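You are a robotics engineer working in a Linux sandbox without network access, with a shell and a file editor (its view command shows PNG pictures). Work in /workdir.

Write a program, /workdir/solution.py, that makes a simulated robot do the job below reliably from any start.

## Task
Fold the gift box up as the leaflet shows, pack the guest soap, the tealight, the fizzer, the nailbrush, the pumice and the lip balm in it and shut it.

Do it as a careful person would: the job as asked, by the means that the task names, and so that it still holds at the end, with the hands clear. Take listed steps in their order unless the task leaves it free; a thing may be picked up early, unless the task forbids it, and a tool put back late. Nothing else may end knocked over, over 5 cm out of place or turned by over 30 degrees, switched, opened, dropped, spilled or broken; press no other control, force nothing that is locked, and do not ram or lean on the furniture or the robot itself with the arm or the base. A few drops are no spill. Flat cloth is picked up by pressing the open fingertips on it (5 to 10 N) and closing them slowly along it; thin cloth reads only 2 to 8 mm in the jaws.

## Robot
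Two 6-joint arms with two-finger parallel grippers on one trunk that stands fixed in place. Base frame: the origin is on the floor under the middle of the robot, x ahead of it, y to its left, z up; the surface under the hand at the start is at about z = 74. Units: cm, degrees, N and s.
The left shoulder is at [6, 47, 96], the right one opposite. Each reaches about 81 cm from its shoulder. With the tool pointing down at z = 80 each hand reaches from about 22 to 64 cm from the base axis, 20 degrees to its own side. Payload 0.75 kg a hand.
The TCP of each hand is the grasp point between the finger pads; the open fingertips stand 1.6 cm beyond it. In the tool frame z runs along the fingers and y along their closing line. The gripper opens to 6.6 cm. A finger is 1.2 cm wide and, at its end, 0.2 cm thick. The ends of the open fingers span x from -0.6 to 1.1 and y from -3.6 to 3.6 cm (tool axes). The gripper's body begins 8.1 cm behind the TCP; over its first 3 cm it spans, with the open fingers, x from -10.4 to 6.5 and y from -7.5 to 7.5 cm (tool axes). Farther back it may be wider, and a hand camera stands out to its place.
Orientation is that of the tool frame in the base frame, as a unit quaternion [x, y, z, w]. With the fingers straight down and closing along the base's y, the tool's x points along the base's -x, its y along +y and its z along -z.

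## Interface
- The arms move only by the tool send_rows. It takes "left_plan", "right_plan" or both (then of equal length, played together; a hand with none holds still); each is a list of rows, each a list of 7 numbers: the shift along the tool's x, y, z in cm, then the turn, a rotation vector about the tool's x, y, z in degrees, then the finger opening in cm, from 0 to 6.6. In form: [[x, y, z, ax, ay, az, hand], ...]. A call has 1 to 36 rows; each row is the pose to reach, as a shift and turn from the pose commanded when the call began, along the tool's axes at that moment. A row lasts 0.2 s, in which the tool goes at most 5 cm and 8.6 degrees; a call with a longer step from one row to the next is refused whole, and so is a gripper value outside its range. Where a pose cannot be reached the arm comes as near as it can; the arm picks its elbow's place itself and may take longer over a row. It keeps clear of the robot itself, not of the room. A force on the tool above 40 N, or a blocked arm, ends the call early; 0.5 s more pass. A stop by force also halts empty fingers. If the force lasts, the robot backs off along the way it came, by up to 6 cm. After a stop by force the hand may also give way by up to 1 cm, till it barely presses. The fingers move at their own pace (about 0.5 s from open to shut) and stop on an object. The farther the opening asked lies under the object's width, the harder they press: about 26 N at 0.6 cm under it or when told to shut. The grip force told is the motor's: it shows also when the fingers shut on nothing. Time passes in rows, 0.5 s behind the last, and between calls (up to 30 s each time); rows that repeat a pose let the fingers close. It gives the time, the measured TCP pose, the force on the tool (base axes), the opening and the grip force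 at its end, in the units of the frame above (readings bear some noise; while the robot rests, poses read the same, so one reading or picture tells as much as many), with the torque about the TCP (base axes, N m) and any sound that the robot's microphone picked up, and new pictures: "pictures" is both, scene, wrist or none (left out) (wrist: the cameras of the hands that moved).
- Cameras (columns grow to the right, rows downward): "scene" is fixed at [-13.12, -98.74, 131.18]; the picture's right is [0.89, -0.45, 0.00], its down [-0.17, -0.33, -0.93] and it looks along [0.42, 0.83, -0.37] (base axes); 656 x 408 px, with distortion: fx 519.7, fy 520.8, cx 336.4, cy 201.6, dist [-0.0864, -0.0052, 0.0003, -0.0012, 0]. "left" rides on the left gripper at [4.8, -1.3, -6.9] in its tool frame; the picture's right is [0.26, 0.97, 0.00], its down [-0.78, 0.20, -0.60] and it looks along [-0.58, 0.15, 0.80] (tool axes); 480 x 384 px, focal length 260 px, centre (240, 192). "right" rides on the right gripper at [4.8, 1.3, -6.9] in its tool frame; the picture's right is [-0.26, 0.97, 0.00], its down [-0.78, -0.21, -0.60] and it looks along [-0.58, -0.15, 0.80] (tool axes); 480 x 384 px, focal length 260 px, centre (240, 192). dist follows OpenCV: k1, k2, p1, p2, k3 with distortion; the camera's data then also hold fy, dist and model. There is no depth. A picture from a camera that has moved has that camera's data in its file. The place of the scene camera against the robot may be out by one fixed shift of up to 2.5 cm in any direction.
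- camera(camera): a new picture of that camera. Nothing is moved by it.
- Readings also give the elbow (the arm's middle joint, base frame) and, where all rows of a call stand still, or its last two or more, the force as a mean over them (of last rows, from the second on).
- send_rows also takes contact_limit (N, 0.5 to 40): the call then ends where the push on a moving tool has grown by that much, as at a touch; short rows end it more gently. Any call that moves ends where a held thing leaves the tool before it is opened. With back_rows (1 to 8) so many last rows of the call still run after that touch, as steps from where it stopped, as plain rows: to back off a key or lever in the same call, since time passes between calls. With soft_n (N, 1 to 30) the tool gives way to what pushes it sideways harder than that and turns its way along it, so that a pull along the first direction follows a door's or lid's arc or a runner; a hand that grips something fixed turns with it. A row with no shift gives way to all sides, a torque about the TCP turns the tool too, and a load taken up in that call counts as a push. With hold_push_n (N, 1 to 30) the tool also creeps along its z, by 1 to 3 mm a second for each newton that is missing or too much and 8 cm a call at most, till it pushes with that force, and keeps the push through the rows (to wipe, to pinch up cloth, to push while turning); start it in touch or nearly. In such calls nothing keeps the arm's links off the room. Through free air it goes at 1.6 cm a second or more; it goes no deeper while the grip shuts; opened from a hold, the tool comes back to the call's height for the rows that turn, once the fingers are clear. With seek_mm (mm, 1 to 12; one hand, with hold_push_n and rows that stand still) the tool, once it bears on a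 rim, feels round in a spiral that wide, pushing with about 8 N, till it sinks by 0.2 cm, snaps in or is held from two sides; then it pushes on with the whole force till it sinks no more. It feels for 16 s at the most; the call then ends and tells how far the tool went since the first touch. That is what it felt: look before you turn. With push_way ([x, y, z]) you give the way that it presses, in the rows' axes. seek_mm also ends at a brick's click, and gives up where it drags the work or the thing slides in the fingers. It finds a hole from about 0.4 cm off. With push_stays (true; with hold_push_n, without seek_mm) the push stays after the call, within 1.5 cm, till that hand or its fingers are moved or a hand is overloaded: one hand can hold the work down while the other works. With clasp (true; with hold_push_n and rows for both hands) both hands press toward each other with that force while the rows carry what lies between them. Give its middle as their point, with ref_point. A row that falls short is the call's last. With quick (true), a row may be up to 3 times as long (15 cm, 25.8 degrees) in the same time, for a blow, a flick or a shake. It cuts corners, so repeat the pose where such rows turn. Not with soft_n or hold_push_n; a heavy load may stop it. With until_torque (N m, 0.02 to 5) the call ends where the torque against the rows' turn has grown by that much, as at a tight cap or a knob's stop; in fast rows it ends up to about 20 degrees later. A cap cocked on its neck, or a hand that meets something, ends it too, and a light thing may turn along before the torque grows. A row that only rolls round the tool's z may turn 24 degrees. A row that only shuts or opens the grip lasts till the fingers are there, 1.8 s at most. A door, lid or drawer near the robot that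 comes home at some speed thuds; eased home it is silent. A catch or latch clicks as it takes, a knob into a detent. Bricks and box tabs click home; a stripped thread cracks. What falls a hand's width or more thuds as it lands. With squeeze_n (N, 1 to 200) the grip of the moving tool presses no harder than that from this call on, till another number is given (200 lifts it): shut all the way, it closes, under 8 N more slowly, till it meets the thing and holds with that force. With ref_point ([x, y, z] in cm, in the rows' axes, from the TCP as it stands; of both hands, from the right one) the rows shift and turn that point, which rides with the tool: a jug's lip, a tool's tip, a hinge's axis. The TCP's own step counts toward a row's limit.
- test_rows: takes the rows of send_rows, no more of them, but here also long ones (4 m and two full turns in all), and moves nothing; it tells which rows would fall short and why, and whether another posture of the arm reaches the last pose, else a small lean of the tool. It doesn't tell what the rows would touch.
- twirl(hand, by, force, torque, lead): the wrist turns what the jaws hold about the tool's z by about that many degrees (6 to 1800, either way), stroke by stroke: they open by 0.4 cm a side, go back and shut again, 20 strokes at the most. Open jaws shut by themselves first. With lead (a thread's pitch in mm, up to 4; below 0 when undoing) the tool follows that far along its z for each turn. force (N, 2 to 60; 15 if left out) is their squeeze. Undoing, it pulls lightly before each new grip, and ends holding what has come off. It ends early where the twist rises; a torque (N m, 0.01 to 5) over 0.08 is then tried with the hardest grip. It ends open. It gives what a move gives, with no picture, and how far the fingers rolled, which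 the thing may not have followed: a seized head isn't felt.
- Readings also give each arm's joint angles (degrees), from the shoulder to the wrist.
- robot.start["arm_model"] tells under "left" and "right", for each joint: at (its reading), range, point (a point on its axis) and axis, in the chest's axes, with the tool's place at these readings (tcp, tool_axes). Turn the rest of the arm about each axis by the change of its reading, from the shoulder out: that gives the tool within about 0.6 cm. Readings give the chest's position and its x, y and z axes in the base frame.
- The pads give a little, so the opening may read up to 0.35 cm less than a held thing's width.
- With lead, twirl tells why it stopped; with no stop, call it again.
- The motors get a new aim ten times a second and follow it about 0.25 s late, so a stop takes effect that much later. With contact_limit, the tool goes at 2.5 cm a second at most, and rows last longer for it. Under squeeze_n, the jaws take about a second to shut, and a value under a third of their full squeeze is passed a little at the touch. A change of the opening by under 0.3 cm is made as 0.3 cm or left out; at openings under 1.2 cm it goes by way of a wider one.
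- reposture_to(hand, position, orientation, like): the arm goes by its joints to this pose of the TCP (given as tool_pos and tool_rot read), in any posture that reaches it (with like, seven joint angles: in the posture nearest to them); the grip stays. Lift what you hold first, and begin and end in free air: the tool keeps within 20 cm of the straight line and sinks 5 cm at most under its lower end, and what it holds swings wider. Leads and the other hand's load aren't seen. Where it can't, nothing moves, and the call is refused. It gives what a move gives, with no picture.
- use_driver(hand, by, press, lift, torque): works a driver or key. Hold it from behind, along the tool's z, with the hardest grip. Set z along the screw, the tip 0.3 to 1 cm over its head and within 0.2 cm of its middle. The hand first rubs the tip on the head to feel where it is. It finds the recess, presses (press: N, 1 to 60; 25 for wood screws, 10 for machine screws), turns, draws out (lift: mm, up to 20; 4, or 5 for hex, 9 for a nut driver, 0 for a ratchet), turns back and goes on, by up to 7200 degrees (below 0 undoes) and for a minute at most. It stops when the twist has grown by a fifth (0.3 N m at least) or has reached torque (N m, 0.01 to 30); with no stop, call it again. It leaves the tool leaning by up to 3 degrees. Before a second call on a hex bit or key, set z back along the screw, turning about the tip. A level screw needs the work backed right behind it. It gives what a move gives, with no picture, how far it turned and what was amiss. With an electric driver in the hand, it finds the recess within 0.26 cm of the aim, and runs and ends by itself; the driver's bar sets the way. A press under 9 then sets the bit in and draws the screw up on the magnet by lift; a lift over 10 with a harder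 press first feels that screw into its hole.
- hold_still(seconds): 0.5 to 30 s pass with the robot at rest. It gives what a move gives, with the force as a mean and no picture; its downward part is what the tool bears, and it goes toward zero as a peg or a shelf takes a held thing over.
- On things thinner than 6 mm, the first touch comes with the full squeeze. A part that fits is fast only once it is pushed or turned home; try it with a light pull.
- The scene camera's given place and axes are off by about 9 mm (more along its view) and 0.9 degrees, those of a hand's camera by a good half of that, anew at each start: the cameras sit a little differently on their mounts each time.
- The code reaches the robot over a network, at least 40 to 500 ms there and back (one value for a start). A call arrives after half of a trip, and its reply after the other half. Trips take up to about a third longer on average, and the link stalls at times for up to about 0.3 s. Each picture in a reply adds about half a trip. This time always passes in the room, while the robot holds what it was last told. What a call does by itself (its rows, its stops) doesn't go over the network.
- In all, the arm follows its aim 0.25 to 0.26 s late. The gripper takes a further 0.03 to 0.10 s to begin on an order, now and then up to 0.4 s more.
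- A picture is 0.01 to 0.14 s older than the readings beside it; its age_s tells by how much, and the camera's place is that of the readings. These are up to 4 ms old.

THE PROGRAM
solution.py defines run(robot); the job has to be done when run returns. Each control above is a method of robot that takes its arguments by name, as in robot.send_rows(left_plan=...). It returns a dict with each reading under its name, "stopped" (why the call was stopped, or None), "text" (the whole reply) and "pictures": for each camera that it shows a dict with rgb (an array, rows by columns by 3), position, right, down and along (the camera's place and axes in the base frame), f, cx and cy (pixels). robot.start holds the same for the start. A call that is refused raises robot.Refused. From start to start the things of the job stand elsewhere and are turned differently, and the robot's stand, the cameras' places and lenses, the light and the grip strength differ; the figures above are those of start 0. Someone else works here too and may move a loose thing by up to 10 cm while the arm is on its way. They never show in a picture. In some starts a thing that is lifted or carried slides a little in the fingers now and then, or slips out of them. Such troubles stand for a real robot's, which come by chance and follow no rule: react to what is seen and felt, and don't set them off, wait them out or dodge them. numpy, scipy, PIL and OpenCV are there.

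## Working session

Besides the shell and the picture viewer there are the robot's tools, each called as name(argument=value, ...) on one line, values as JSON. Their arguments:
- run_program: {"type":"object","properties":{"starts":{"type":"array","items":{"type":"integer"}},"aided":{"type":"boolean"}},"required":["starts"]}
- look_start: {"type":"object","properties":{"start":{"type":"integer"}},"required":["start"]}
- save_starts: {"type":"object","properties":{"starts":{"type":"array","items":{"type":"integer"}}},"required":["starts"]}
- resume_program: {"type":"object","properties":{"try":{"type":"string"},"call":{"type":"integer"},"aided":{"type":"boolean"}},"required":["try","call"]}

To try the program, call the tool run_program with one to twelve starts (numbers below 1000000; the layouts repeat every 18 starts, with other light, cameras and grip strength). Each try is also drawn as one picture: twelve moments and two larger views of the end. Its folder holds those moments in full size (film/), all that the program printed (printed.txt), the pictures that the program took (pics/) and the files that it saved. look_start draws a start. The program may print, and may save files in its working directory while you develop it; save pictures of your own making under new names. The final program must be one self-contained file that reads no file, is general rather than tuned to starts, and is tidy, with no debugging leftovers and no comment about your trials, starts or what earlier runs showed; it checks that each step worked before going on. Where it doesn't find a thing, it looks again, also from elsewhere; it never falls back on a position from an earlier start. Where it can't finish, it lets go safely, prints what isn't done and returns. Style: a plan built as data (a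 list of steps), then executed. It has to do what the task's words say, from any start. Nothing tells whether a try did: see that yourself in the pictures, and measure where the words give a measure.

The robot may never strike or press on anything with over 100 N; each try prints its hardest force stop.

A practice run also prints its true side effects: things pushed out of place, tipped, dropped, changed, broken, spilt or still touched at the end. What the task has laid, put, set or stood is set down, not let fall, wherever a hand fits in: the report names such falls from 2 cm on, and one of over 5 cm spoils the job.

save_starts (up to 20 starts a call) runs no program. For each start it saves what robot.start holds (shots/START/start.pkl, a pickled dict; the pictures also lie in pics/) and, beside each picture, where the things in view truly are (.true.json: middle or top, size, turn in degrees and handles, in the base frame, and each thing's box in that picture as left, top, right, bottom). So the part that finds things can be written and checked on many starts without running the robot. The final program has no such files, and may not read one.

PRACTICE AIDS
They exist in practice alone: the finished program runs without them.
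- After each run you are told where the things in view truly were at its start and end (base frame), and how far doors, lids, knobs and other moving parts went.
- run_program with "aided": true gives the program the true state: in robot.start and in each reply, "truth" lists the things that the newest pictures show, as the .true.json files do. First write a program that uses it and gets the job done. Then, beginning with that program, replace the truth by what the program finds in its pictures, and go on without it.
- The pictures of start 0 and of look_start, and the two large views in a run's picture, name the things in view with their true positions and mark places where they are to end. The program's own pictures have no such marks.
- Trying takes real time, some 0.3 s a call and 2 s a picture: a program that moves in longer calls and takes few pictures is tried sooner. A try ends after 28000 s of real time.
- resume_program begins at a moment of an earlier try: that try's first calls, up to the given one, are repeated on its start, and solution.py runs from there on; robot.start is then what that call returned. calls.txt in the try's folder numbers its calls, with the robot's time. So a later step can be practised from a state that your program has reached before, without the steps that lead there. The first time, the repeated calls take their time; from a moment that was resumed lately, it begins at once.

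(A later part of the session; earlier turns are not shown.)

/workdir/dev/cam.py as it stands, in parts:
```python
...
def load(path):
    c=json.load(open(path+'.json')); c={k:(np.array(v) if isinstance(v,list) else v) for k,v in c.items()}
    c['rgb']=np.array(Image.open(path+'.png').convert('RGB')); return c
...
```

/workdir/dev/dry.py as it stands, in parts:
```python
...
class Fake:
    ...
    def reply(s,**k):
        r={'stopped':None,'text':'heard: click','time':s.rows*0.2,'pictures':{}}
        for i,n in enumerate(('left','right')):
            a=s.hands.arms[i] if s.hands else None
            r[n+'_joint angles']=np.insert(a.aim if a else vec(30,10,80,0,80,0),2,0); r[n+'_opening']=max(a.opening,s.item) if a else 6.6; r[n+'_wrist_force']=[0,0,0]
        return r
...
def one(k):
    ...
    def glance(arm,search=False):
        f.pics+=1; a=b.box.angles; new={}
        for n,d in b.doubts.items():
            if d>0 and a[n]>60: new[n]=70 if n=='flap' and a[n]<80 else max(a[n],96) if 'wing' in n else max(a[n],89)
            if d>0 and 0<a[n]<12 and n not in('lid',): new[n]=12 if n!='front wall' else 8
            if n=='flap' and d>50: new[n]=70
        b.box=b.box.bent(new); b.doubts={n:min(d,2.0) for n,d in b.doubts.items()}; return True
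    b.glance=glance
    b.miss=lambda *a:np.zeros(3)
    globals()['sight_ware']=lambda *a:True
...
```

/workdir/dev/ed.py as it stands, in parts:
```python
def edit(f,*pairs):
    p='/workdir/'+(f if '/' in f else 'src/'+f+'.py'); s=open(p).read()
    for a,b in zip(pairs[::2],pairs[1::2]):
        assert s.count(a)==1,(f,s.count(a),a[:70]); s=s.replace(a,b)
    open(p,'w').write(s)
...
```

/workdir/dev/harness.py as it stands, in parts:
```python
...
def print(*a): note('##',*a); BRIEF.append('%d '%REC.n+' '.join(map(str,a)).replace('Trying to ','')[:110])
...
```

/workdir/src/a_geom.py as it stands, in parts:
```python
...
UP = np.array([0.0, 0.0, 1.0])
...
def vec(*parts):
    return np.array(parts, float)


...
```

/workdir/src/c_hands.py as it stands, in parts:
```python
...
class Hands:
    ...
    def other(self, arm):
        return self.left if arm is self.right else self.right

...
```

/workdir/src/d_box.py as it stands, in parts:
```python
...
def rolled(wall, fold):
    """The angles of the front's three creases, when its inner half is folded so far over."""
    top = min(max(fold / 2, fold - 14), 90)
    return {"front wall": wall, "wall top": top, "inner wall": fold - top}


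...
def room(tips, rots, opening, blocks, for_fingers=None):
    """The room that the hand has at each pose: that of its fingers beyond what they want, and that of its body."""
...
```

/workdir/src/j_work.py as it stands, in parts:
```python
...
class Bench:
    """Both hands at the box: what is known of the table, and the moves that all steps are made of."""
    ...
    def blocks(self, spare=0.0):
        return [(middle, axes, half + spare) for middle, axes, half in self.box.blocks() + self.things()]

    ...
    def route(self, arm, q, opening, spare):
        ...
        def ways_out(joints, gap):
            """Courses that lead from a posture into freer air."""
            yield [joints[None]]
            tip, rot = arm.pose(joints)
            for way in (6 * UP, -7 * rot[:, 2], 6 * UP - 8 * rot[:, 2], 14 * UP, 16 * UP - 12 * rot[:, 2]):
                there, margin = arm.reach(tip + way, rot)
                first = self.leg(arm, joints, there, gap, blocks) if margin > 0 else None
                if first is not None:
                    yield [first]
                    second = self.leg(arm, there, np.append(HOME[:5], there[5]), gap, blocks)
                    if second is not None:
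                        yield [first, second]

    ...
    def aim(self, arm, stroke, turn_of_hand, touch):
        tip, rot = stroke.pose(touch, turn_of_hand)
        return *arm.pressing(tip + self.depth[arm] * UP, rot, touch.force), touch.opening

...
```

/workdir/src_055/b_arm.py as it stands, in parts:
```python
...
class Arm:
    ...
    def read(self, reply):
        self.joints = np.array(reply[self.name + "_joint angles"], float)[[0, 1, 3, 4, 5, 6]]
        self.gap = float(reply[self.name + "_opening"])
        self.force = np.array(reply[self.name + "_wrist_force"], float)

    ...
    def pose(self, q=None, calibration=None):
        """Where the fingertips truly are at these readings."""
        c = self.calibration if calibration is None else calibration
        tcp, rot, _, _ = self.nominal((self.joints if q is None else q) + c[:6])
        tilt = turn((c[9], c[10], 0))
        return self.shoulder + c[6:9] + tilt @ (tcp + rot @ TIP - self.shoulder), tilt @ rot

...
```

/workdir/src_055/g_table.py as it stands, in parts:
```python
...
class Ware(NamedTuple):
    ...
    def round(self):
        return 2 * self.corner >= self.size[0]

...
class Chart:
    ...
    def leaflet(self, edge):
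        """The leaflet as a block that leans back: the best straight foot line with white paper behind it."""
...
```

```bash
cd /workdir && cat src/g_survey.py src/g_table.py
```

```text
# ---------------------------------------------------------------- the flat blank and the calibration

def blank_samples():
    """Points on the flat blank's outline, with the ways out of it and along it."""
    blank = Box((0, 0, 0))
    beyond = EDGE_POINTS + 0.6 * EDGE_OUTWARD + blank.point(0, 0)
    eye = blank.point(0, 6, 1000)
    keep = (EDGE_POINTS[:, 2] > CARD / 2) & np.isinf(shoot(blank, eye, beyond - eye)[0])
    return EDGE_POINTS[keep], EDGE_OUTWARD[keep], EDGE_ALONG[keep]


def finger_samples():
    """Points on the outline of the open fingers, from the fingertips, with the ways out of it and along it."""
    samples = []
    for m in (1, -1):
        for a, b, out, count in (((0.87, 3.56, 1.6), (1.63, 5.04, -2), (1, 0, 0.3), 12),
                                 ((-0.07, 3.27, 1.6), (0.87, 3.27, 1.6), (0, -1, 0), 6),
                                 ((-1.68, 3.71, -3), (-0.07, 3.27, 1.6), (0, -1, 0), 12)):
            a, b, out = (np.array(v) * (1, m, 1) for v in (a, b, out))
            samples += [(a + (b - a) * t - TIP, out, b - a) for t in np.linspace(0.15, 0.85, count)]
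    return np.array(samples).transpose(1, 0, 2)


HIGH_ABOVE = vec(42, 0, 1000)
BLANK_EDGE = blank_samples()
FINGER_EDGE = finger_samples()


def on_table(place, points):
    """Points of the box's axes in the base frame; place is its x, y and turn."""
    return points @ rot_z(place[2]).T + (place[0], place[1], TABLE)


def trace_blank(view, place):
    """Fit the blank's outline to one picture. Gives the share of it that fits and the edge points found."""
    points, outward, along = BLANK_EDGE
    origin = rot_z(place[2]).T @ (view.camera[0] - (place[0], place[1], TABLE)), rot_z(place[2]).T @ view.camera[1]
    pivot = origin[0] + origin[1][:, 2] * origin[0][2] / max(-origin[1][2, 2], 0.5)

    def camera(x):
        return pivot + turn(x[3:]) @ (origin[0] - pivot) + x[:3], turn(x[3:]) @ origin[1]

    x = np.zeros(6)
    for window in (30, 22, 15, 10, 6, 4, 3):
        pixels, normals = view.across(points, outward, along, camera(x))
        found, offset = view.card_edges(pixels, normals, window)
        if found.sum() < 20:
            return 0.0, None
        target = (pixels + normals * offset[:, None])[found]

        def miss(values):
            return np.sum((view.project(points[found], camera(values)) - target) * normals[found], 1)

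        x, _ = solve(miss, x, 0, vec(2, 2, 1.5, 5, 5, 5), 2.0, window / 5)
    good = np.abs(miss(x)) < 1.0
    shown = np.all([view.lookup(view.hidden, pixels + k * normals, 1.0) < 0.1 for k in (-4, 4)], 0)
    return good.sum() / max(shown.sum(), 40), (points[found][good], target[good], normals[found][good])


def trace_fingers(views):
    """The edge points of the open fingers in an arm's pictures, or None."""
    view, arm = views[0], views[0].arm
    green = np.mean([v.rgb[..., 1] for v in views], 0)
    points, outward, along = FINGER_EDGE
    place, axes = arm.mount()
    best = 0, None
    for guess in [vec(0, 0, 0)] + [vec(x, y, 0) for x in (-0.6, 0.6) for y in (-0.5, 0.5)]:
        x = guess
        for window in (40, 30, 20, 10, 6, 4):
            pixels, normals = view.across(points, outward, along, (place + x, axes))
            steps = np.arange(-window, window + 0.01, 0.5)
            level = view.lookup(green, pixels[:, None] + normals[:, None] * steps[None, :, None], 50.0)
            rise = (level[:, 4:] - level[:, :-4]) * (level[:, :-4] < 90)
            peak = np.clip(rise.argmax(1), 2, rise.shape[1] - 3)
            weight = np.maximum(np.take_along_axis(rise, peak[:, None] + np.arange(-2, 3), 1), 1e-3)
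            target = pixels + normals * (steps[peak + 2] + weight @ np.arange(-1, 1.1, 0.5) / weight.sum(1))[:, None]
            found = weight.max(1) > 20

            def miss(values):
                return np.sum((view.project(points, (place + values, axes)) - target) * normals, 1) * found

            x, _ = solve(miss, x, 0, vec(0.6, 0.6, 0.6), 1.0, window / 6)
        good = found & (np.abs(miss(x)) < 1.0)
        if good.sum() > best[0]:
            best = good.sum(), (points[good], target[good], normals[good])
    return best[1] if best[0] > 0.6 * len(points) else None


def adjust(arms, place, traced, fingers):
    """Fit both arms' calibration and the blank's place to all traced pictures. Gives the place and each miss."""
    size = len(CALIBRATION_SPREAD)

    def misses(x):
        own = dict(zip(arms, x[3:].reshape(-1, size)))
        parts = [np.sum((view.project(on_table(x, points), view.arm.camera(view.joints, own[view.arm])) - target)
                        * normals, 1) for view, (points, target, normals) in traced]
        return parts + [2 * np.sum((view.project(points, view.arm.mount(own[view.arm])) - target) * normals, 1)
                        for view, (points, target, normals) in fingers]

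    x = np.concatenate([place] + [arm.calibration for arm in arms])
    mean = np.concatenate([place, np.zeros(size * len(arms))])
    spread = np.concatenate([vec(10, 10, 20)] + [CALIBRATION_SPREAD] * len(arms))
    for reach in (40, 10, 3):
        x, _ = solve(lambda values: np.concatenate(misses(values)), x, mean, spread, 4.0, reach, 2)
    for arm, values in zip(arms, x[3:].reshape(-1, size)):
        arm.calibration = values
    return x[:3], [float(np.sqrt(np.mean(part ** 2))) for part in misses(x)[:len(traced)]]


def survey_postures(arm, place, count):
    """Well spread postures, on the arm's own side, from which its camera sees much of the blank's outline."""
    rng = np.random.default_rng(0)
    middle = on_table(place, vec(0, 6, 0))
    tries = 1500
    tips = middle + rng.uniform((-14, 8, 9), (6, 22, 22), (tries, 3)) * (1, -arm.sign, 1)
    rots = np.array([leaning(arm.sign * a, b, c) for a, b, c in rng.uniform((-10, 0, -180), (130, 55, 180), (tries, 3))])
    q, margin = arm.reach(tips, rots)
    corners = tips[:, None] + HAND_CORNERS @ rots.transpose(0, 2, 1)
    fit = ((margin > 8) & (np.abs(q[:, 3]) < 70) & (corners[..., 2].min(1) > TABLE + 7) & (corners[..., 0].min(1) > 21)
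           & (corners[..., 0].max(1) < 54) & ((-arm.sign * (corners[..., 1] - middle[1])).min(1) > 5))
    eyes, axes = map(np.array, zip(*map(arm.camera, q[fit])))
    rim = on_table(place, BLANK_EDGE[0])
    useful = np.sum(in_sight(eyes, axes, rim) & (cdist(eyes, rim) < 48), 1)
    q = q[fit][np.argsort(useful)[::-1][:max(fit.sum() // 3, 3 * count)]]
    chosen = [q[0]]
    while len(chosen) < count:
        apart = np.linalg.norm((q[:, None] - np.array(chosen)) / vec(12, 12, 20, 18, 14, 70), axis=2).min(1)
        chosen.append(q[apart.argmax()])
    return sorted(chosen, key=lambda joints: joints[5])


def survey(hands):
    """Find the flat blank and calibrate both arms and their cameras on it. Gives its place and the views."""
    start = hands.robot.start["pictures"]
    evidence = sum(view.card_map() for view in [View(start["scene"])] + [View(start[a.name], a) for a in hands.arms])
    places = [match_box(evidence, Box((42, 0, angle)), HIGH_ABOVE, 30, 60) for angle in (0, 180)]
    postures = {arm: survey_postures(arm, places[0], 7) for arm in hands.arms}
    for arm in hands.arms:
        hands.anchor(arm)
    views = []
    for k in range(7):
        hands.play({arm: hands.swing(arm, postures[arm][k], WIDE_OPEN) for arm in hands.arms}, 2, pictures="wrist")
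        views += [hands.view(arm) for arm in hands.arms]
    maps = [view.card_map() for view in views]
    options = []
    for place in places:
        traces = [trace_blank(view, match_box(m, Box(place), HIGH_ABOVE, 9, 15)) for view, m in zip(views, maps)]
        options.append((sum(share for share, _ in traces), place, traces))
    _, place, traces = max(options, key=lambda option: option[0])
    traced = [(view, edge) for view, (share, edge) in zip(views, traces) if share > 0.6]
    fingers = [(views[k], trace_fingers(views[k::2])) for k in (0, 1)]
    place, misses = adjust(hands.arms, place, traced, [f for f in fingers if f[1] is not None])
    if len(traced) < 6 or np.median(misses) > 1.5:
        raise Failed("the flat box is not made out")
    for view in views:
        view.camera = view.arm.camera(view.joints)
    return place, views


# ---------------------------------------------------------------- the table and the things on it

class Ware(NamedTuple):
    """A thing to pack: its size, the radius of its corners, the height of its straight sides, and how its
    middle looks against the table (redder, bluer, lighter, rougher)."""
    size: tuple
    corner: float
    sides: float
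    looks: tuple

    @property
    def round(self):
        return 2 * self.corner >= self.size[0]

    def rim(self):
        """Points round it, seen from above, and the way out at each."""
        out = np.array([(cos(a), sin(a), 0) for a in np.arange(5, 360, 10.0)])
        core = vec(*self.size[:2], 0) / 2 - (self.corner, self.corner, 0)
        points = np.sign(out) * core + self.corner * out
        if self.round:
            return points, out
        flat = [(way * (core + self.corner) + t * core * (1 - np.abs(way)), way) for t in np.linspace(-0.9, 0.9, 7)
                for way in (vec(1, 0, 0), vec(-1, 0, 0), vec(0, 1, 0), vec(0, -1, 0))]
        return np.concatenate([np.array(flat).transpose(1, 0, 2), [points[4::9], out[4::9]]], 1)

    def block(self, place):
        return vec(*place[:2], TABLE + self.size[2] / 2), rot_z(place[2]), vec(*self.size) / 2


WARES = {"guest soap": Ware((5.2, 3.5, 1.8), 0.6, 1.6, (0.03, 0.2, -0.03, 0.06)),
         "tealight": Ware((3.8, 3.8, 1.6), 1.9, 1.6, (0.07, -0.72, -0.01, 0.03)),
         "fizzer": Ware((4.0, 4.0, 1.8), 2.0, 1.7, (0.27, 0.21, -0.22, 0.02)),
         "nailbrush": Ware((5.4, 2.8, 1.9), 0.4, 0.8, (0.0, 0.0, -0.3, 0.13)),
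         "pumice": Ware((5.0, 3.2, 1.8), 0.6, 1.6, (-0.01, 0.05, -0.28, 0.03)),
         "lip balm": Ware((4.0, 4.0, 1.8), 2.0, 1.7, (0.02, 0.1, -0.07, 0.09))}
CELL = 0.4


def traits(view):
    """How red, how blue, how light and how rough each pixel is."""
    red, green, blue = np.log(cv2.GaussianBlur(view.rgb.astype(np.float32), (0, 0), 0.7) + 6).transpose(2, 0, 1)
    rough = cv2.GaussianBlur((green - cv2.GaussianBlur(green, (0, 0), 2)) ** 2, (0, 0), 1.5)
    return red - green, blue - green, green, np.sqrt(np.maximum(rough, 0))


def disc_mean(image, known, inner, outer):
    """The mean of the known cells in a ring round each cell."""
    steps = np.arange(-12, 13) * CELL
    radius = np.hypot(*np.meshgrid(steps, steps))
    ring = ((radius >= inner) & (radius < outer)).astype(np.float32)
    return cv2.filter2D(image * known, -1, ring) / np.maximum(cv2.filter2D(1.0 * known, -1, ring), 0.4 * ring.sum())


class Chart:
    """The table from above at some height, as views show it: each cell's traits against those of the bare table."""

    def __init__(self, views, height, edge):
        self.x, self.y = np.meshgrid(np.arange(14, 92, CELL), np.arange(-66, 66, CELL), indexing="ij")
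        points = np.dstack([self.x, self.y, np.full(self.x.shape, TABLE + height)])
        total, weights = np.zeros((5, *self.x.shape)), np.zeros(self.x.shape)
        for view in views:
            pixels = view.project(points)
            steep = (view.camera[0][2] - TABLE) / np.linalg.norm(points - view.camera[0], axis=-1)
            shown = (view.lookup(view.hidden, pixels, 1.0) < 0.1) & (steep > 0.55)
            values = np.array([view.lookup(image, pixels) for image in (*traits(view), view.card)])
            bare = shown & (values[4] < 0.1) & (self.x > edge + 1) & (self.x < edge + 34)
            if bare.sum() > 200:
                total += (values - np.median(values[:, bare], 1)[:, None, None]) * shown * steep ** 3
                weights += shown * steep ** 3
        self.traits, self.known = total[:4] / np.maximum(weights, 1e-6), weights > 0
        self.card = total[4] > 0.15 * weights

    def at(self, image, points):
        cells = (points[..., :2] - (self.x[0, 0], self.y[0, 0])) / CELL
        return map_coordinates(image, np.moveaxis(cells, -1, 0), order=1)

    def near_edge(self):
        """The x at which the table begins."""
        odd = np.minimum(np.abs(self.traits[:3]).T @ (15, 10, 1.5), 1).T
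        count = self.known & ~self.card & (np.abs(self.y) < 45)
        rows = np.sum(odd * count, 1) / np.maximum(count.sum(1), 1)
        rows[count.sum(1) < 30] = 1
        fall = np.convolve(rows, [-1, -1, -2, -2, 2, 2, 1, 1], "same") - 4 * np.convolve(rows, np.arange(41) < 20, "same") / 20
        return self.x[fall[:70].argmax(), 0] - CELL / 2

    def leaflet(self, edge):
        """The leaflet as a block that leans back: the best straight foot line with white paper behind it."""
        paper = np.clip(self.traits[1] / 0.08, 0, 1)
        along = np.linspace(-20, 20, 21)
        x, y = (part.ravel() for part in np.meshgrid(np.arange(edge + 25, 90, CELL), np.arange(-35, 36, 1.0)))
        best = -np.inf, None
        for angle in range(-24, 25, 2):
            def mean(behind, offsets):
                ways = np.array([(behind, offset, 0) for offset in offsets]) @ rot_z(angle).T
                return self.at(paper, np.column_stack([x, y])[:, None] + ways[:, :2]).mean(1)

            score = mean(1, along) + mean(2.5, along) - mean(-0.7, along) - mean(-2, along) - 0.2 * mean(1, (-23, 23))
            best = max(best, (score.max(), (x[score.argmax()], y[score.argmax()], angle)), key=lambda option: option[0])
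        x, y, angle = best[1]
        axes = rot_z(angle) @ rot_y(30)
        return vec(x, y, TABLE) + axes @ (9, 0, 16), axes, vec(9.3, 21.6, 17)

    def spots(self, edge, blocks):
        """The cells in the middle of small things on the table, clear of some blocks, how well each stands out,
        and how it looks."""
        points = np.dstack([self.x, self.y, np.full(self.x.shape, TABLE + 0.2)])
        free = self.known & ~self.card & (self.x > edge + 0.5) & (distance(points, blocks) > 0.5)
        own = np.array([image - cv2.resize(median_filter((image * free)[1::3, 1::3], 9), image.shape[::-1])
                        for image in self.traits])
        odd = np.minimum(np.linalg.norm(own.T / (0.06, 0.07, 0.3, 0.08), axis=-1), 1).T
        clear = disc_mean(odd, free, 0, 1.9) - disc_mean(odd, free, 3.2, 4.4)
        chosen = (clear > 0.25) & (disc_mean(1.0 * free, free | True, 0, 1.5) > 0.7) & (np.abs(self.y) < 59) & (self.x < 82)
        return points[chosen], clear[chosen], np.array([disc_mean(image, free, 0, 1.5)[chosen] for image in own]).T


def find_wares(views, names, edge, blocks):
    """The places of those of some things that views show on the table, clear of some blocks."""
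    points, clear, looks = Chart(views, 1.6, edge).spots(edge, blocks)
    options = []
    for name in names:
        own = np.array(WARES[name].looks)
        scatter = vec(0.02, 0.02, 0.1, 0.025) + vec(0.2, 0.2, 0, 0.3) * np.abs(own)
        costs = np.linalg.norm((looks - own) / scatter, axis=1) + 4 * (0.8 - clear)
        for _ in range(3):
            if costs.min(initial=np.inf) > 4.5:
                break
            point = points[costs.argmin()]
            view = max(views, key=lambda v: v.fitness(point))
            place, share = fit_ware(view, WARES[name], point, 1.4)
            options.append((costs.min() + 10 * (0.9 - share), name, place))
            costs[np.linalg.norm(points - point, axis=1) < 3] = np.inf
    found = {}
    for cost, name, place in sorted(options, key=lambda option: option[0]):
        if cost < 4.5 and name not in found and all(np.hypot(*(place - p)[:2]) > 2.5 for p in found.values()):
            found[name] = place
    find_wares.options = options
    return found


def fit_ware(view, ware, near, reach, floor=TABLE):
    """The place of a thing, within reach of a guess, at which its edges show best, and the share of them that do."""
    slopes = np.array([np.gradient(image * weight) for image, weight in zip(traits(view), (3, 3, 1))])
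    tensor = [cv2.GaussianBlur(np.sum(slopes[:, i] * slopes[:, k], 0), (0, 0), 0.8) for i, k in ((1, 1), (0, 1), (0, 0))]
    rim, out = ware.rim()

    def shown(centres, angle):
        points, ways = rim @ rot_z(angle).T + (*centres.mean(0), floor), out @ rot_z(angle).T
        front = np.sum(ways * (view.camera[0] - points), 1) > 0.15 * (view.camera[0][2] - floor)
        points = np.concatenate([points + ware.sides * UP, points[front] + 0.15 * UP])
        ways = np.concatenate([ways, ways[front]])
        u, v = view.across(points, ways, np.cross(UP, ways))[1].T
        pixels = view.project(points + np.pad(centres - centres.mean(0), ((0, 0), (0, 1)))[:, None])
        xx, xy, yy = (view.lookup(part, pixels) for part in tensor)
        square = np.sqrt(np.maximum((xx - yy) * (u * u - v * v) + 4 * xy * u * v, 0))
        free = view.lookup(view.hidden, pixels, 1.0) < 0.1
        return np.sum(np.tanh(square / 0.06) * free, 1) / np.maximum(free.sum(1), 0.6 * len(points))

    place, share = vec(*near[:2], 0), 0.0
    for span, step, spin in ((reach, 0.2, np.arange(0, 180, 10)), (0.21, 0.07, np.arange(-7.5, 8, 2.5))):
        centres = place[:2] + np.array(list(product(np.arange(-span, span + 0.01, step), repeat=2)))
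        angles = [0.0] if ware.round else place[2] + spin
        shares = np.array([shown(centres, angle) for angle in angles])
        i, k = np.unravel_index(shares.argmax(), shares.shape)
        place, share = vec(*centres[k], angles[i]), shares[i, k]
    return place, share
```

```bash
cd /workdir && cat dev/ed.py dev/env.py dev/calls.py && python - <<'E'
exec(open('dev/ed.py').read())
s=open('dev/dry.py').read()
s=s.replace("'text':'heard: click'","'text':'heard: click, click'")
s=s.replace("            if n=='flap' and d>50: new[n]=70\n","            if n=='flap' and d>50: new[n]=70\n        if b.doubts['wall top']>50: new|=rolled(89,179)\n        if b.doubts['back wall']>20: new['back wall']=a['back wall']\n")
open('dev/dry.py','w').write(s)
E
time ALL=1 python dev/dry.py 0 1 4 11 2>&1 | cut -c1-900
```

```text
def edit(f,*pairs):
    p='/workdir/'+(f if '/' in f else 'src/'+f+'.py'); s=open(p).read()
    for a,b in zip(pairs[::2],pairs[1::2]):
        assert s.count(a)==1,(f,s.count(a),a[:70]); s=s.replace(a,b)
    open(p,'w').write(s)
def between(f,a,b,new):
    p='/workdir/'+(f if '/' in f else 'src/'+f+'.py'); s=open(p).read()
    i=s.index(a); k=s.index(b,i+1) if b else len(s); open(p,'w').write(s[:i]+new+s[k:])
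import sys,glob,pickle
exec(''.join(open(f).read() for f in sorted(glob.glob('/workdir/src/*.py'))))
np.set_printoptions(suppress=True, linewidth=200, precision=2)
def ideal_arms():
    r={n+k:v for n in('left','right') for k,v in (('_joint angles',[30,10,0,80,0,80,0]),('_opening',6.6),('_wrist_force',[0,0,0]))}
    return Arm('left',r),Arm('right',r)
def load_views(run):
    D=pickle.load(open(f'/workdir/runs/{run}/views.pkl','rb')); out=[]
    for d in D['views']:
        a={x.name:x for x in ideal_arms()}[d['arm']]; a.joints=d['joints']; a.gap=d['gap']; a.calibration=d['cal'] if np.any(d['cal']) else D['cal'][d['arm']]
        v=View(dict(rgb=cv2.imdecode(np.frombuffer(d['png'],np.uint8),1),f=d['f'][0],fy=d['f'][1],cx=d['c'][0],cy=d['c'][1]),a); v.d=d; out.append(v)
    return out
def grid_png(ims,cols,path='/workdir/v/a.png',scale=1):
    from PIL import Image
    ims=list(ims)+[0*ims[0]]*(-len(ims)%cols)
    im=Image.fromarray(np.vstack([np.hstack(ims[r:r+cols]) for r in range(0,len(ims),cols)]).astype(np.uint8))
    im.resize((int(im.width*scale),int(im.height*scale)),Image.LANCZOS).save(path)
exec(open('/workdir/dev/env.py').read())
L=pickle.load(open(f'/workdir/runs/{sys.argv[1]}/log.pkl','rb')); a,b=int(sys.argv[2]),int(sys.argv[3])
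arms={x.name:x for x in ideal_arms()}
for e in L:
    if a<=e['n']<=b:
        r=e['reply']; s='%d %.0f %s'%(e['n'],r.get('time',0),e['call'][:6])
        for n,arm in arms.items():
            if n+'_plan' in e['kw'] or e['kw'].get('hand')==n:
                arm.read(r); arm.calibration=e['arms'][n]['cal']; tip,rot=arm.pose()
                s+=' | %s r%d tip %s aim %s gap %.1f F %s'%(n[0],len(e['kw'].get(n+'_plan',[])),tip.round(1),arm.pose(e['arms'][n]['aim'])[0].round(1),arm.gap,arm.force.round())
        print(s,(r.get('stopped') or '')[:50])
0 (42,11,179) e26 |rs ->(44,5,179) 0.33|ls ->(37,8,180) 0.35|lfe 0.64|rfe ->(40,5,180) 0.59|roll 0.70 0.53|lbe 0.44|rbe 0.79|lw 0.33|f 0.36|rw ->(40,12,190) 0.33|rw ->(40,2,180) 0.61 0.71|gs 0.40|t 0.80|f 0.75|n 0.94|p fetch-15 0.75 0.71|lb 0.69|shut 0.88  T860 P71 cpu28
1 (50,-15,14) e25 |ls ->(43,-8,14) 0.38|rs ->(37,-8,0) 0.35|rfe 0.64|lfe ->(40,-8,0) 0.50|roll 0.62 0.47|rbe 0.36|lbe 0.70|rw 0.35|f 0.41|lw ->(40,-12,350) 0.33|lw ->(40,-5,0) 0.51 0.71|gs 0.54|t 0.64|f 0.72|n 0.94|p 0.57|lb 0.78|shut 0.80  T846 P70 cpu18
4 (49,-5,186) e36 |rs ->(43,0,186) 0.34|ls ->(43,-5,160) 0.37|lfe ->(43,0,180) 0.46|rfe 0.68|roll 0.80 0.44|lbe 0.45|rbe 0.63|lw ->(43,5,170) 0.50|f 0.37|rw ->(43,15,180) 0.38|rw ->(43,2,180) 0.67 0.70|gs fetch-30 0.90 0.33|t fetch0 0.48 0.79|f 0.75|n 0.75|p 0.67|lb 0.57|shut 0.79  T909 P74 cpu27
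11 (41,-0,206) e25 |rs 0.47|ls 0.38|lfe 0.63|rfe ->(42,0,190) 0.46|roll 0.81 0.44|lbe ->(40,8,180) 0.36|rbe 0.70|lw 0.35|f 0.41|rw ->(40,12,190) 0.33|rw ->(40,0,180) 0.65 0.71|gs 0.39|t 0.75|f 0.75|n 0.96|p 0.71|lb 0.77|shut 0.96  T815 P68 cpu16
real	0m45.880s
user	1m22.743s
sys	0m5.568s
```

```bash
cd /workdir && (ALL=1 python dev/dry.py > v/dry_all.txt 2>&1 &) ; for r in 1 4; do echo == $r; sed 's/np.float64//g' runs/055_start$r/log.txt | grep -v "   miss" | awk '/== step 17/{f=1} f' | cut -c1-260 | head -30; done; ls runs/055_start4 runs/055_start4/film | head -60
```

```text
== 1
405 994 == step 17 shut the lid
409 1004 glance l #78 [(0.91)]  err [-0.1 -0.3 -0.5] | FW=90
409 1004 prepared left q [  20.   10.  114.   56.   54. -125.] hold [  31.   37.  100.   51.   48. -129.]
412 1018 glance r #79 [(0.65)]  err [-0.2  0.  -0.3] | BW=91 FW=89 LBE=99 lid=52 LF=51 BAD LBE 90/99
427 1046 glance l* #80 [(0.98)] BW=89~3 lid=92~3 flap=86~6 err [-0.1 -0.  -0.2] | BW=88 LBE=90 lid=95 RBE=90 RS=91 BAD LBE 99/90
== 4
436 1186 == step 17 shut the lid
441 1200 glance r #92 [(0.79)]  err [ 0.  -0.   0.1] | FW=91 IW=87 WT=92 BAD WT 82/92 IW 99/87
441 1200 prepared right q [  4.  13. 114.  50.  64. 103.] hold [ 37.  43.  94.  67.  39. 131.]
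444 1214 glance l #93 [0.0]  err [ 0.  -0.4  0.1] | BW=91 FW=89 LBE=92 lid=62 LF=52 RBE=93 BAD RBE 85/93 LBE 83/92
456 1234 !! stopped in row 5 (right hand): the force on the tool passed its limit at 40 N (the reading []
456 1234 ## Trying to shut the lid: stopped in row 5 (right hand): the force on the tool passed its limit at 40 N (the readings are from after the stop); the commanded pose is now the measured one.
459 1242 glance l* #94 [(0.74)] BW=84~2 lid=56~2 err [-0.2 -0.9  0.9] | BW=70 LBE=88 LLW=92 lid=56 LF=66 RBE=90 BAD BW 84/70 flap 52/66 SETPLACE
465 1258 glance r #95 [0.0]  err [-0.1  0.1  0. ] | FW=91
465 1258 prepared right q [  33.   19.   91.   46.   52. -101.] hold [ 37.  45.  86.  49.  42. 106.]
466 1263 !! stopped in row 21 (right hand): the force on the tool passed its limit at 41 N (the readin []
466 1263 ## Trying to shut the lid: stopped in row 21 (right hand): the force on the tool passed its limit at 41 N (the readings are from after the stop); the commanded pose is now the measured one.
runs/055_start4:
calls.txt
ck_0.pkl
ck_1.pkl
ck_10.pkl
ck_11.pkl
ck_12.pkl
ck_13.pkl
ck_14.pkl
ck_15.pkl
ck_16.pkl
ck_17.pkl
ck_2.pkl
ck_3.pkl
ck_4.pkl
ck_5.pkl
ck_6.pkl
ck_7.pkl
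ck_8.pkl
ck_9.pkl
film
film.png
log.pkl
log.txt
pics
printed.txt
solution.py
views.pkl

runs/055_start4/film:
00_0s.png
01_41s.png
02_93s.png
03_139s.png
04_200s.png
05_287s.png
06_447s.png
07_624s.png
08_776s.png
09_911s.png
10_1126s.png
11_1276s.png
```

```bash
cd /workdir && python - <<'E'
import pickle
for r in (1,4):
    st=pickle.load(open(f'runs/055_start{r}/ck_17.pkl','rb')); print(r,st['n'],st['place'],{k:round(v) for k,v in st['angles'].items()})
E
python dev/calls.py 055_start4 436 462 | cut -c1-220; cat runs/055_start4/printed.txt | tail -20
```

```text
1 405 [40.18646102 -5.30851886 -0.08613575] {'base': 0, 'front wall': 88, 'wall top': 87, 'inner wall': 92, 'right tab': 0, 'left tab': 0, 'right side': 91, 'left side': 91, 'right front ear': 86, 'left front ear': 86, 'right back ear': 90, 'left back ear': 90, 'back wall': 38, 'lid': 8, 'right wing': 93, 'left wing': 89, 'flap': 48}
4 436 [ 43.06373043  -2.73202849 180.24844625] {'base': 0, 'front wall': 88, 'wall top': 82, 'inner wall': 99, 'right tab': 0, 'left tab': 0, 'right side': 91, 'left side': 91, 'right front ear': 87, 'left front ear': 90, 'right back ear': 85, 'left back ear': 83, 'back wall': 35, 'lid': 3, 'right wing': 89, 'left wing': 93, 'flap': 53}
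436 1186 send_r | r r4 tip [47.1  0.6 83. ] aim [47.4  0.4 83. ] gap 6.6 F [-1. -0. -5.] 
437 1190 send_r | r r11 tip [ 41.1 -30.7 108.7] aim [ 41.  -30.5 108.5] gap 6.6 F [8. 4. 4.] 
438 1192 send_r | l r10 tip [43.   4.6 84.1] aim [43.   4.5 84.3] gap 0.0 F [-2.  2.  3.] 
439 1194 send_r | l r4 tip [43.3  4.4 80. ] aim [43.   4.5 80. ] gap 0.0 F [0. 0. 4.] 
440 1196 send_r | l r8 tip [43.1  4.3 79.5] aim [42.   5.5 76.4] gap 0.0 F [-4.  4. 25.] 
441 1200 send_r | r r15 tip [ 43.2 -29.4  91.3] aim [ 43.2 -29.4  91.4] gap 0.0 F [2. 1. 4.] 
442 1208 send_r | l r36 tip [43.1  4.3 79.5] aim [41.6  5.  76.5] gap 0.0 F [-2.  6. 23.] | r r36 tip [ 42.6 -11.   85.2] aim [ 42.6 -10.8  85.4] gap 0.0 F [-8. -6.  2.] 
443 1212 send_r | l r13 tip [43.2  4.4 79.5] aim [41.6  5.1 76.4] gap 0.0 F [-2.  4. 23.] | r r13 tip [43.1 -5.3 81.8] aim [42.4 -4.5 81.5] gap 0.0 F [-14. -17.  11.] 
444 1214 send_r | l r10 tip [43.2  8.1 82.7] aim [43.2  8.  82.8] gap 0.0 F [ 9. -6. -5.] 
445 1217 send_r | l r8 tip [43.4  5.1 84.6] aim [43.2  5.  84.7] gap 0.0 F [-8.  7.  4.] 
446 1219 send_r | l r5 tip [43.4  4.3 83.1] aim [42.9  4.  83.3] gap 0.0 F [-7.  8.  4.] 
447 1220 send_r | l r3 tip [43.4  4.  82.9] aim [42.7  3.4 83. ] gap 0.0 F [-7.  9.  3.] 
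448 1222 send_r | l r3 tip [43.1  3.3 82.7] aim [42.4  2.8 82.8] gap 0.0 F [-7. 10.  4.] 
449 1223 send_r | l r2 tip [43.1  3.  82.6] aim [42.2  2.2 82.8] gap 0.0 F [-7. 12.  2.] 
450 1224 send_r | l r2 tip [43.1  2.8 82.5] aim [42.1  2.  82.8] gap 0.0 F [-6. 10.  3.] 
451 1225 send_r | l r4 tip [43.2  3.1 81.6] aim [42.3  2.6 81.1] gap 0.0 F [1. 2. 9.] | r r4 tip [42.9 -4.3 81.3] aim [42.3 -4.2 80.3] gap 0.0 F [-10. -13.  14.] 
452 1227 send_r | l r4 tip [43.5  3.8 80.4] aim [42.3  2.9 80.4] gap 0.0 F [2. 3. 5.] | r r4 tip [43.  -3.9 81.4] aim [42.4 -4.1 79.7] gap 0.0 F [-11. -14.  17.] 
453 1228 send_r | l r4 tip [43.4  4.1 80. ] aim [42.3  3.1 80.1] gap 0.0 F [2. 2. 6.] | r r4 tip [43.2 -3.8 81.4] aim [42.5 -4.1 79.3] gap 0.0 F [-12. -14.  20.] 
454 1231 send_r | l r7 tip [43.4  7.9 82.7] aim [43.2  8.  82.8] gap 0.0 F [ 9. -6. -6.] 
455 1232 send_r | r r4 tip [43.5 -3.5 81.3] aim [42.3 -4.3 77.9] gap 0.0 F [-12. -13.  25.] 
456 1234 send_r | r r5 tip [43.4 -3.3 81.4] aim [42.1 -5.1 75.8] gap 0.0 F [-2. -0.  2.] stopped in row 5 (right hand): the force on the to
457 1237 send_r | l r9 tip [43.3 12.2 86.1] aim [43.3 12.3 86.9] gap 0.0 F [ 9. -6. -5.] 
458 1240 send_r | r r10 tip [43.5 -5.7 87. ] aim [43.5 -5.5 87.4] gap 0.0 F [ 8.  6. -4.] 
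459 1242 send_r | l r9 tip [ 41.4  -4.8 102. ] aim [ 41.4  -4.5 102.7] gap 6.6 F [-12.  14.  -5.] 
460 1244 repost | r r0 tip [43.4 -5.8 87.1] aim [43.5 -5.5 87.4] gap 0.0 F [ 5.  4. -5.] 
461 1247 send_r | r r10 tip [ 41.1 -30.1 108.7] aim [ 41.4 -30.  108.7] gap 0.0 F [-0.  0. -5.] 
462 1249 send_r | l r9 tip [44.5  4.5 83.5] aim [44.4  4.7 84.3] gap 0.0 F [ 2. -1.  4.] 
456 shut the lid: stopped in row 5 (right hand): the force on the tool passed its limit at 40 N (the readings are 
466 shut the lid: stopped in row 21 (right hand): the force on the tool passed its limit at 41 N (the readings are
reached step 17, call 472, t 1276, real 3832
```

View /workdir/runs/055_start4/film.png

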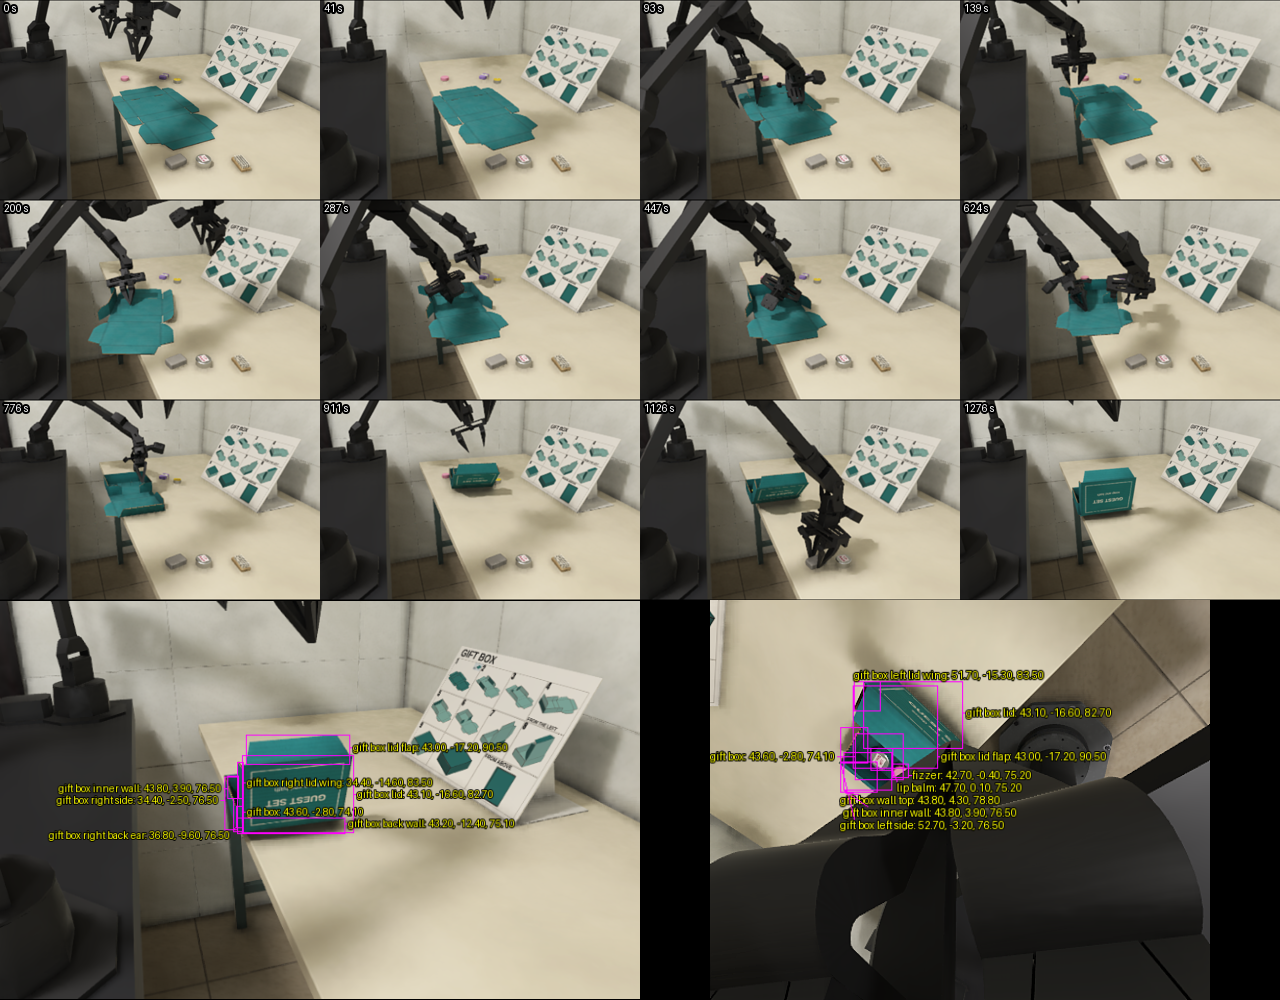

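```bash
cd /workdir && cat v/dry_all.txt | sed 's/.*|shut/|shut/' | tr '\n' ';' ; grep -c FAIL v/dry_all.txt; grep -o "^[0-9]* .*FAIL[^|]*" v/dry_all.txt | cut -c1-400; grep -l Traceback v/dry_all.txt
```

```text
|shut 0.88  T860 P71 cpu27;|shut 0.80  T846 P70 cpu17;|shut 0.69  T825 P68 cpu30;|shut 0.96  T863 P72 cpu20;|shut 0.79  T909 P74 cpu29;|shut 0.96  T863 P72 cpu22;|shut 0.93  T800 P66 cpu18;|shut 1.00  T888 P74 cpu18;|shut 0.96  T878 P73 cpu27;|shut 0.96  T875 P70 cpu21;|shut 0.93  T862 P72 cpu23;|shut 0.96  T815 P68 cpu19;|shut 0.96  T822 P68 cpu17;|shut 0.96  T872 P71 cpu23;|shut 0.97  T887 P73 cpu21;|shut 0.96  T817 P68 cpu16;1
9 (44,-4,3) e23 |ls 0.31|rs ->(38,-2,350) 0.34|rfe 0.76|lfe ->(42,0,0) 0.69|roll 0.84 0.46|rbe 0.54|lbe 0.69|rw ->(43,-10,10) 0.52|f 0.55|lw ->(40,-12,350) 0.33|lw ->(40,0,0) 0.65 0.71|gs fetch-30 0.77 0.68|t 0.68 FAIL the left hand finds no free way.
```

```bash
cd /workdir && grep "^9 " v/dry_all.txt | cut -c250-; cat > dev/t31.py <<'E'
import sys
sys.argv=['x']
src=open('/workdir/dev/dry.py').read().split("if __name__")[0]
exec(src)
_r=Bench.route
def route(b,arm,q,opening,spare):
    r=_r(b,arm,q,opening,spare)
    if r is None:
        bl=b.blocks(spare); sys.stderr.write('%s from %s %s to %s %s sp %s room %s %s other %s\n'%(arm.name,arm.aim.round(),arm.pose(arm.aim)[0].round(),q.round(),arm.pose(q)[0].round(),spare,np.round(room(*arm.pose(arm.aim),opening,bl),1),np.round(room(*arm.pose(q),opening,bl),1),b.hands.other(arm).aim.round()))
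        sys.stderr.write(str(b.box.place)+str(b.leaflet[0])+'\n')
    return r
Bench.route=route
print(one(9)[-300:])
E
python dev/t31.py
```

```text
y.|f 0.93|n 0.81|p 0.37|lb 0.71|shut 0.96  T875 P70 cpu21
9 (44,-4,3) e23 fetch-30 0.77 0.68|t 0.68 FAIL the left hand finds no free way.|f 0.93|n 0.81|p 0.37|lb 0.71|shut 0.96  T875 P70 cpu22left from [  29.   10.  133.   50.   50. -128.] [25. 22. 83.] to [ 56.  43.  73. -28.  34.  45.] [46. -2. 83.] sp 1.5 room [1.5 1.8] [3.4 5.9] other [ 25.  -5.  90.   0.  80. 124.]
[40.  0.  0.][83.31 -2.35 83.36]
left from [  29.   10.  133.   50.   50. -128.] [25. 22. 83.] to [ 56.  43.  73. -28.  34.  45.] [46. -2. 83.] sp 1.5 room [1.5 1.8] [3.4 5.9] other [ 25.  -5.  90.   0.  80. 124.]
[40.  0.  0.][83.31 -2.35 83.36]
```

```bash
cd /workdir && python - <<'E'
exec(open('dev/ed.py').read())
edit('j_work',
'''            for way in (6 * UP, -7 * rot[:, 2], 6 * UP - 8 * rot[:, 2], 14 * UP, 16 * UP - 12 * rot[:, 2]):''',
'''            for way in (6 * UP, -7 * rot[:, 2], 6 * UP - 8 * rot[:, 2], 14 * UP, 16 * UP - 12 * rot[:, 2],
                        vec(6, 0, 12), vec(8, -8 * arm.sign, 8), vec(-5, -8 * arm.sign, 14)):''')
E
python dev/t31.py 2>&1 | cut -c1-300
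```

```text
9 (44,-4,3) e23 fetch-30 0.77 0.68|t 0.68|f 0.85|n 0.81|p 0.37|lb 0.71|shut 0.96  T884 P71 cpu20
```

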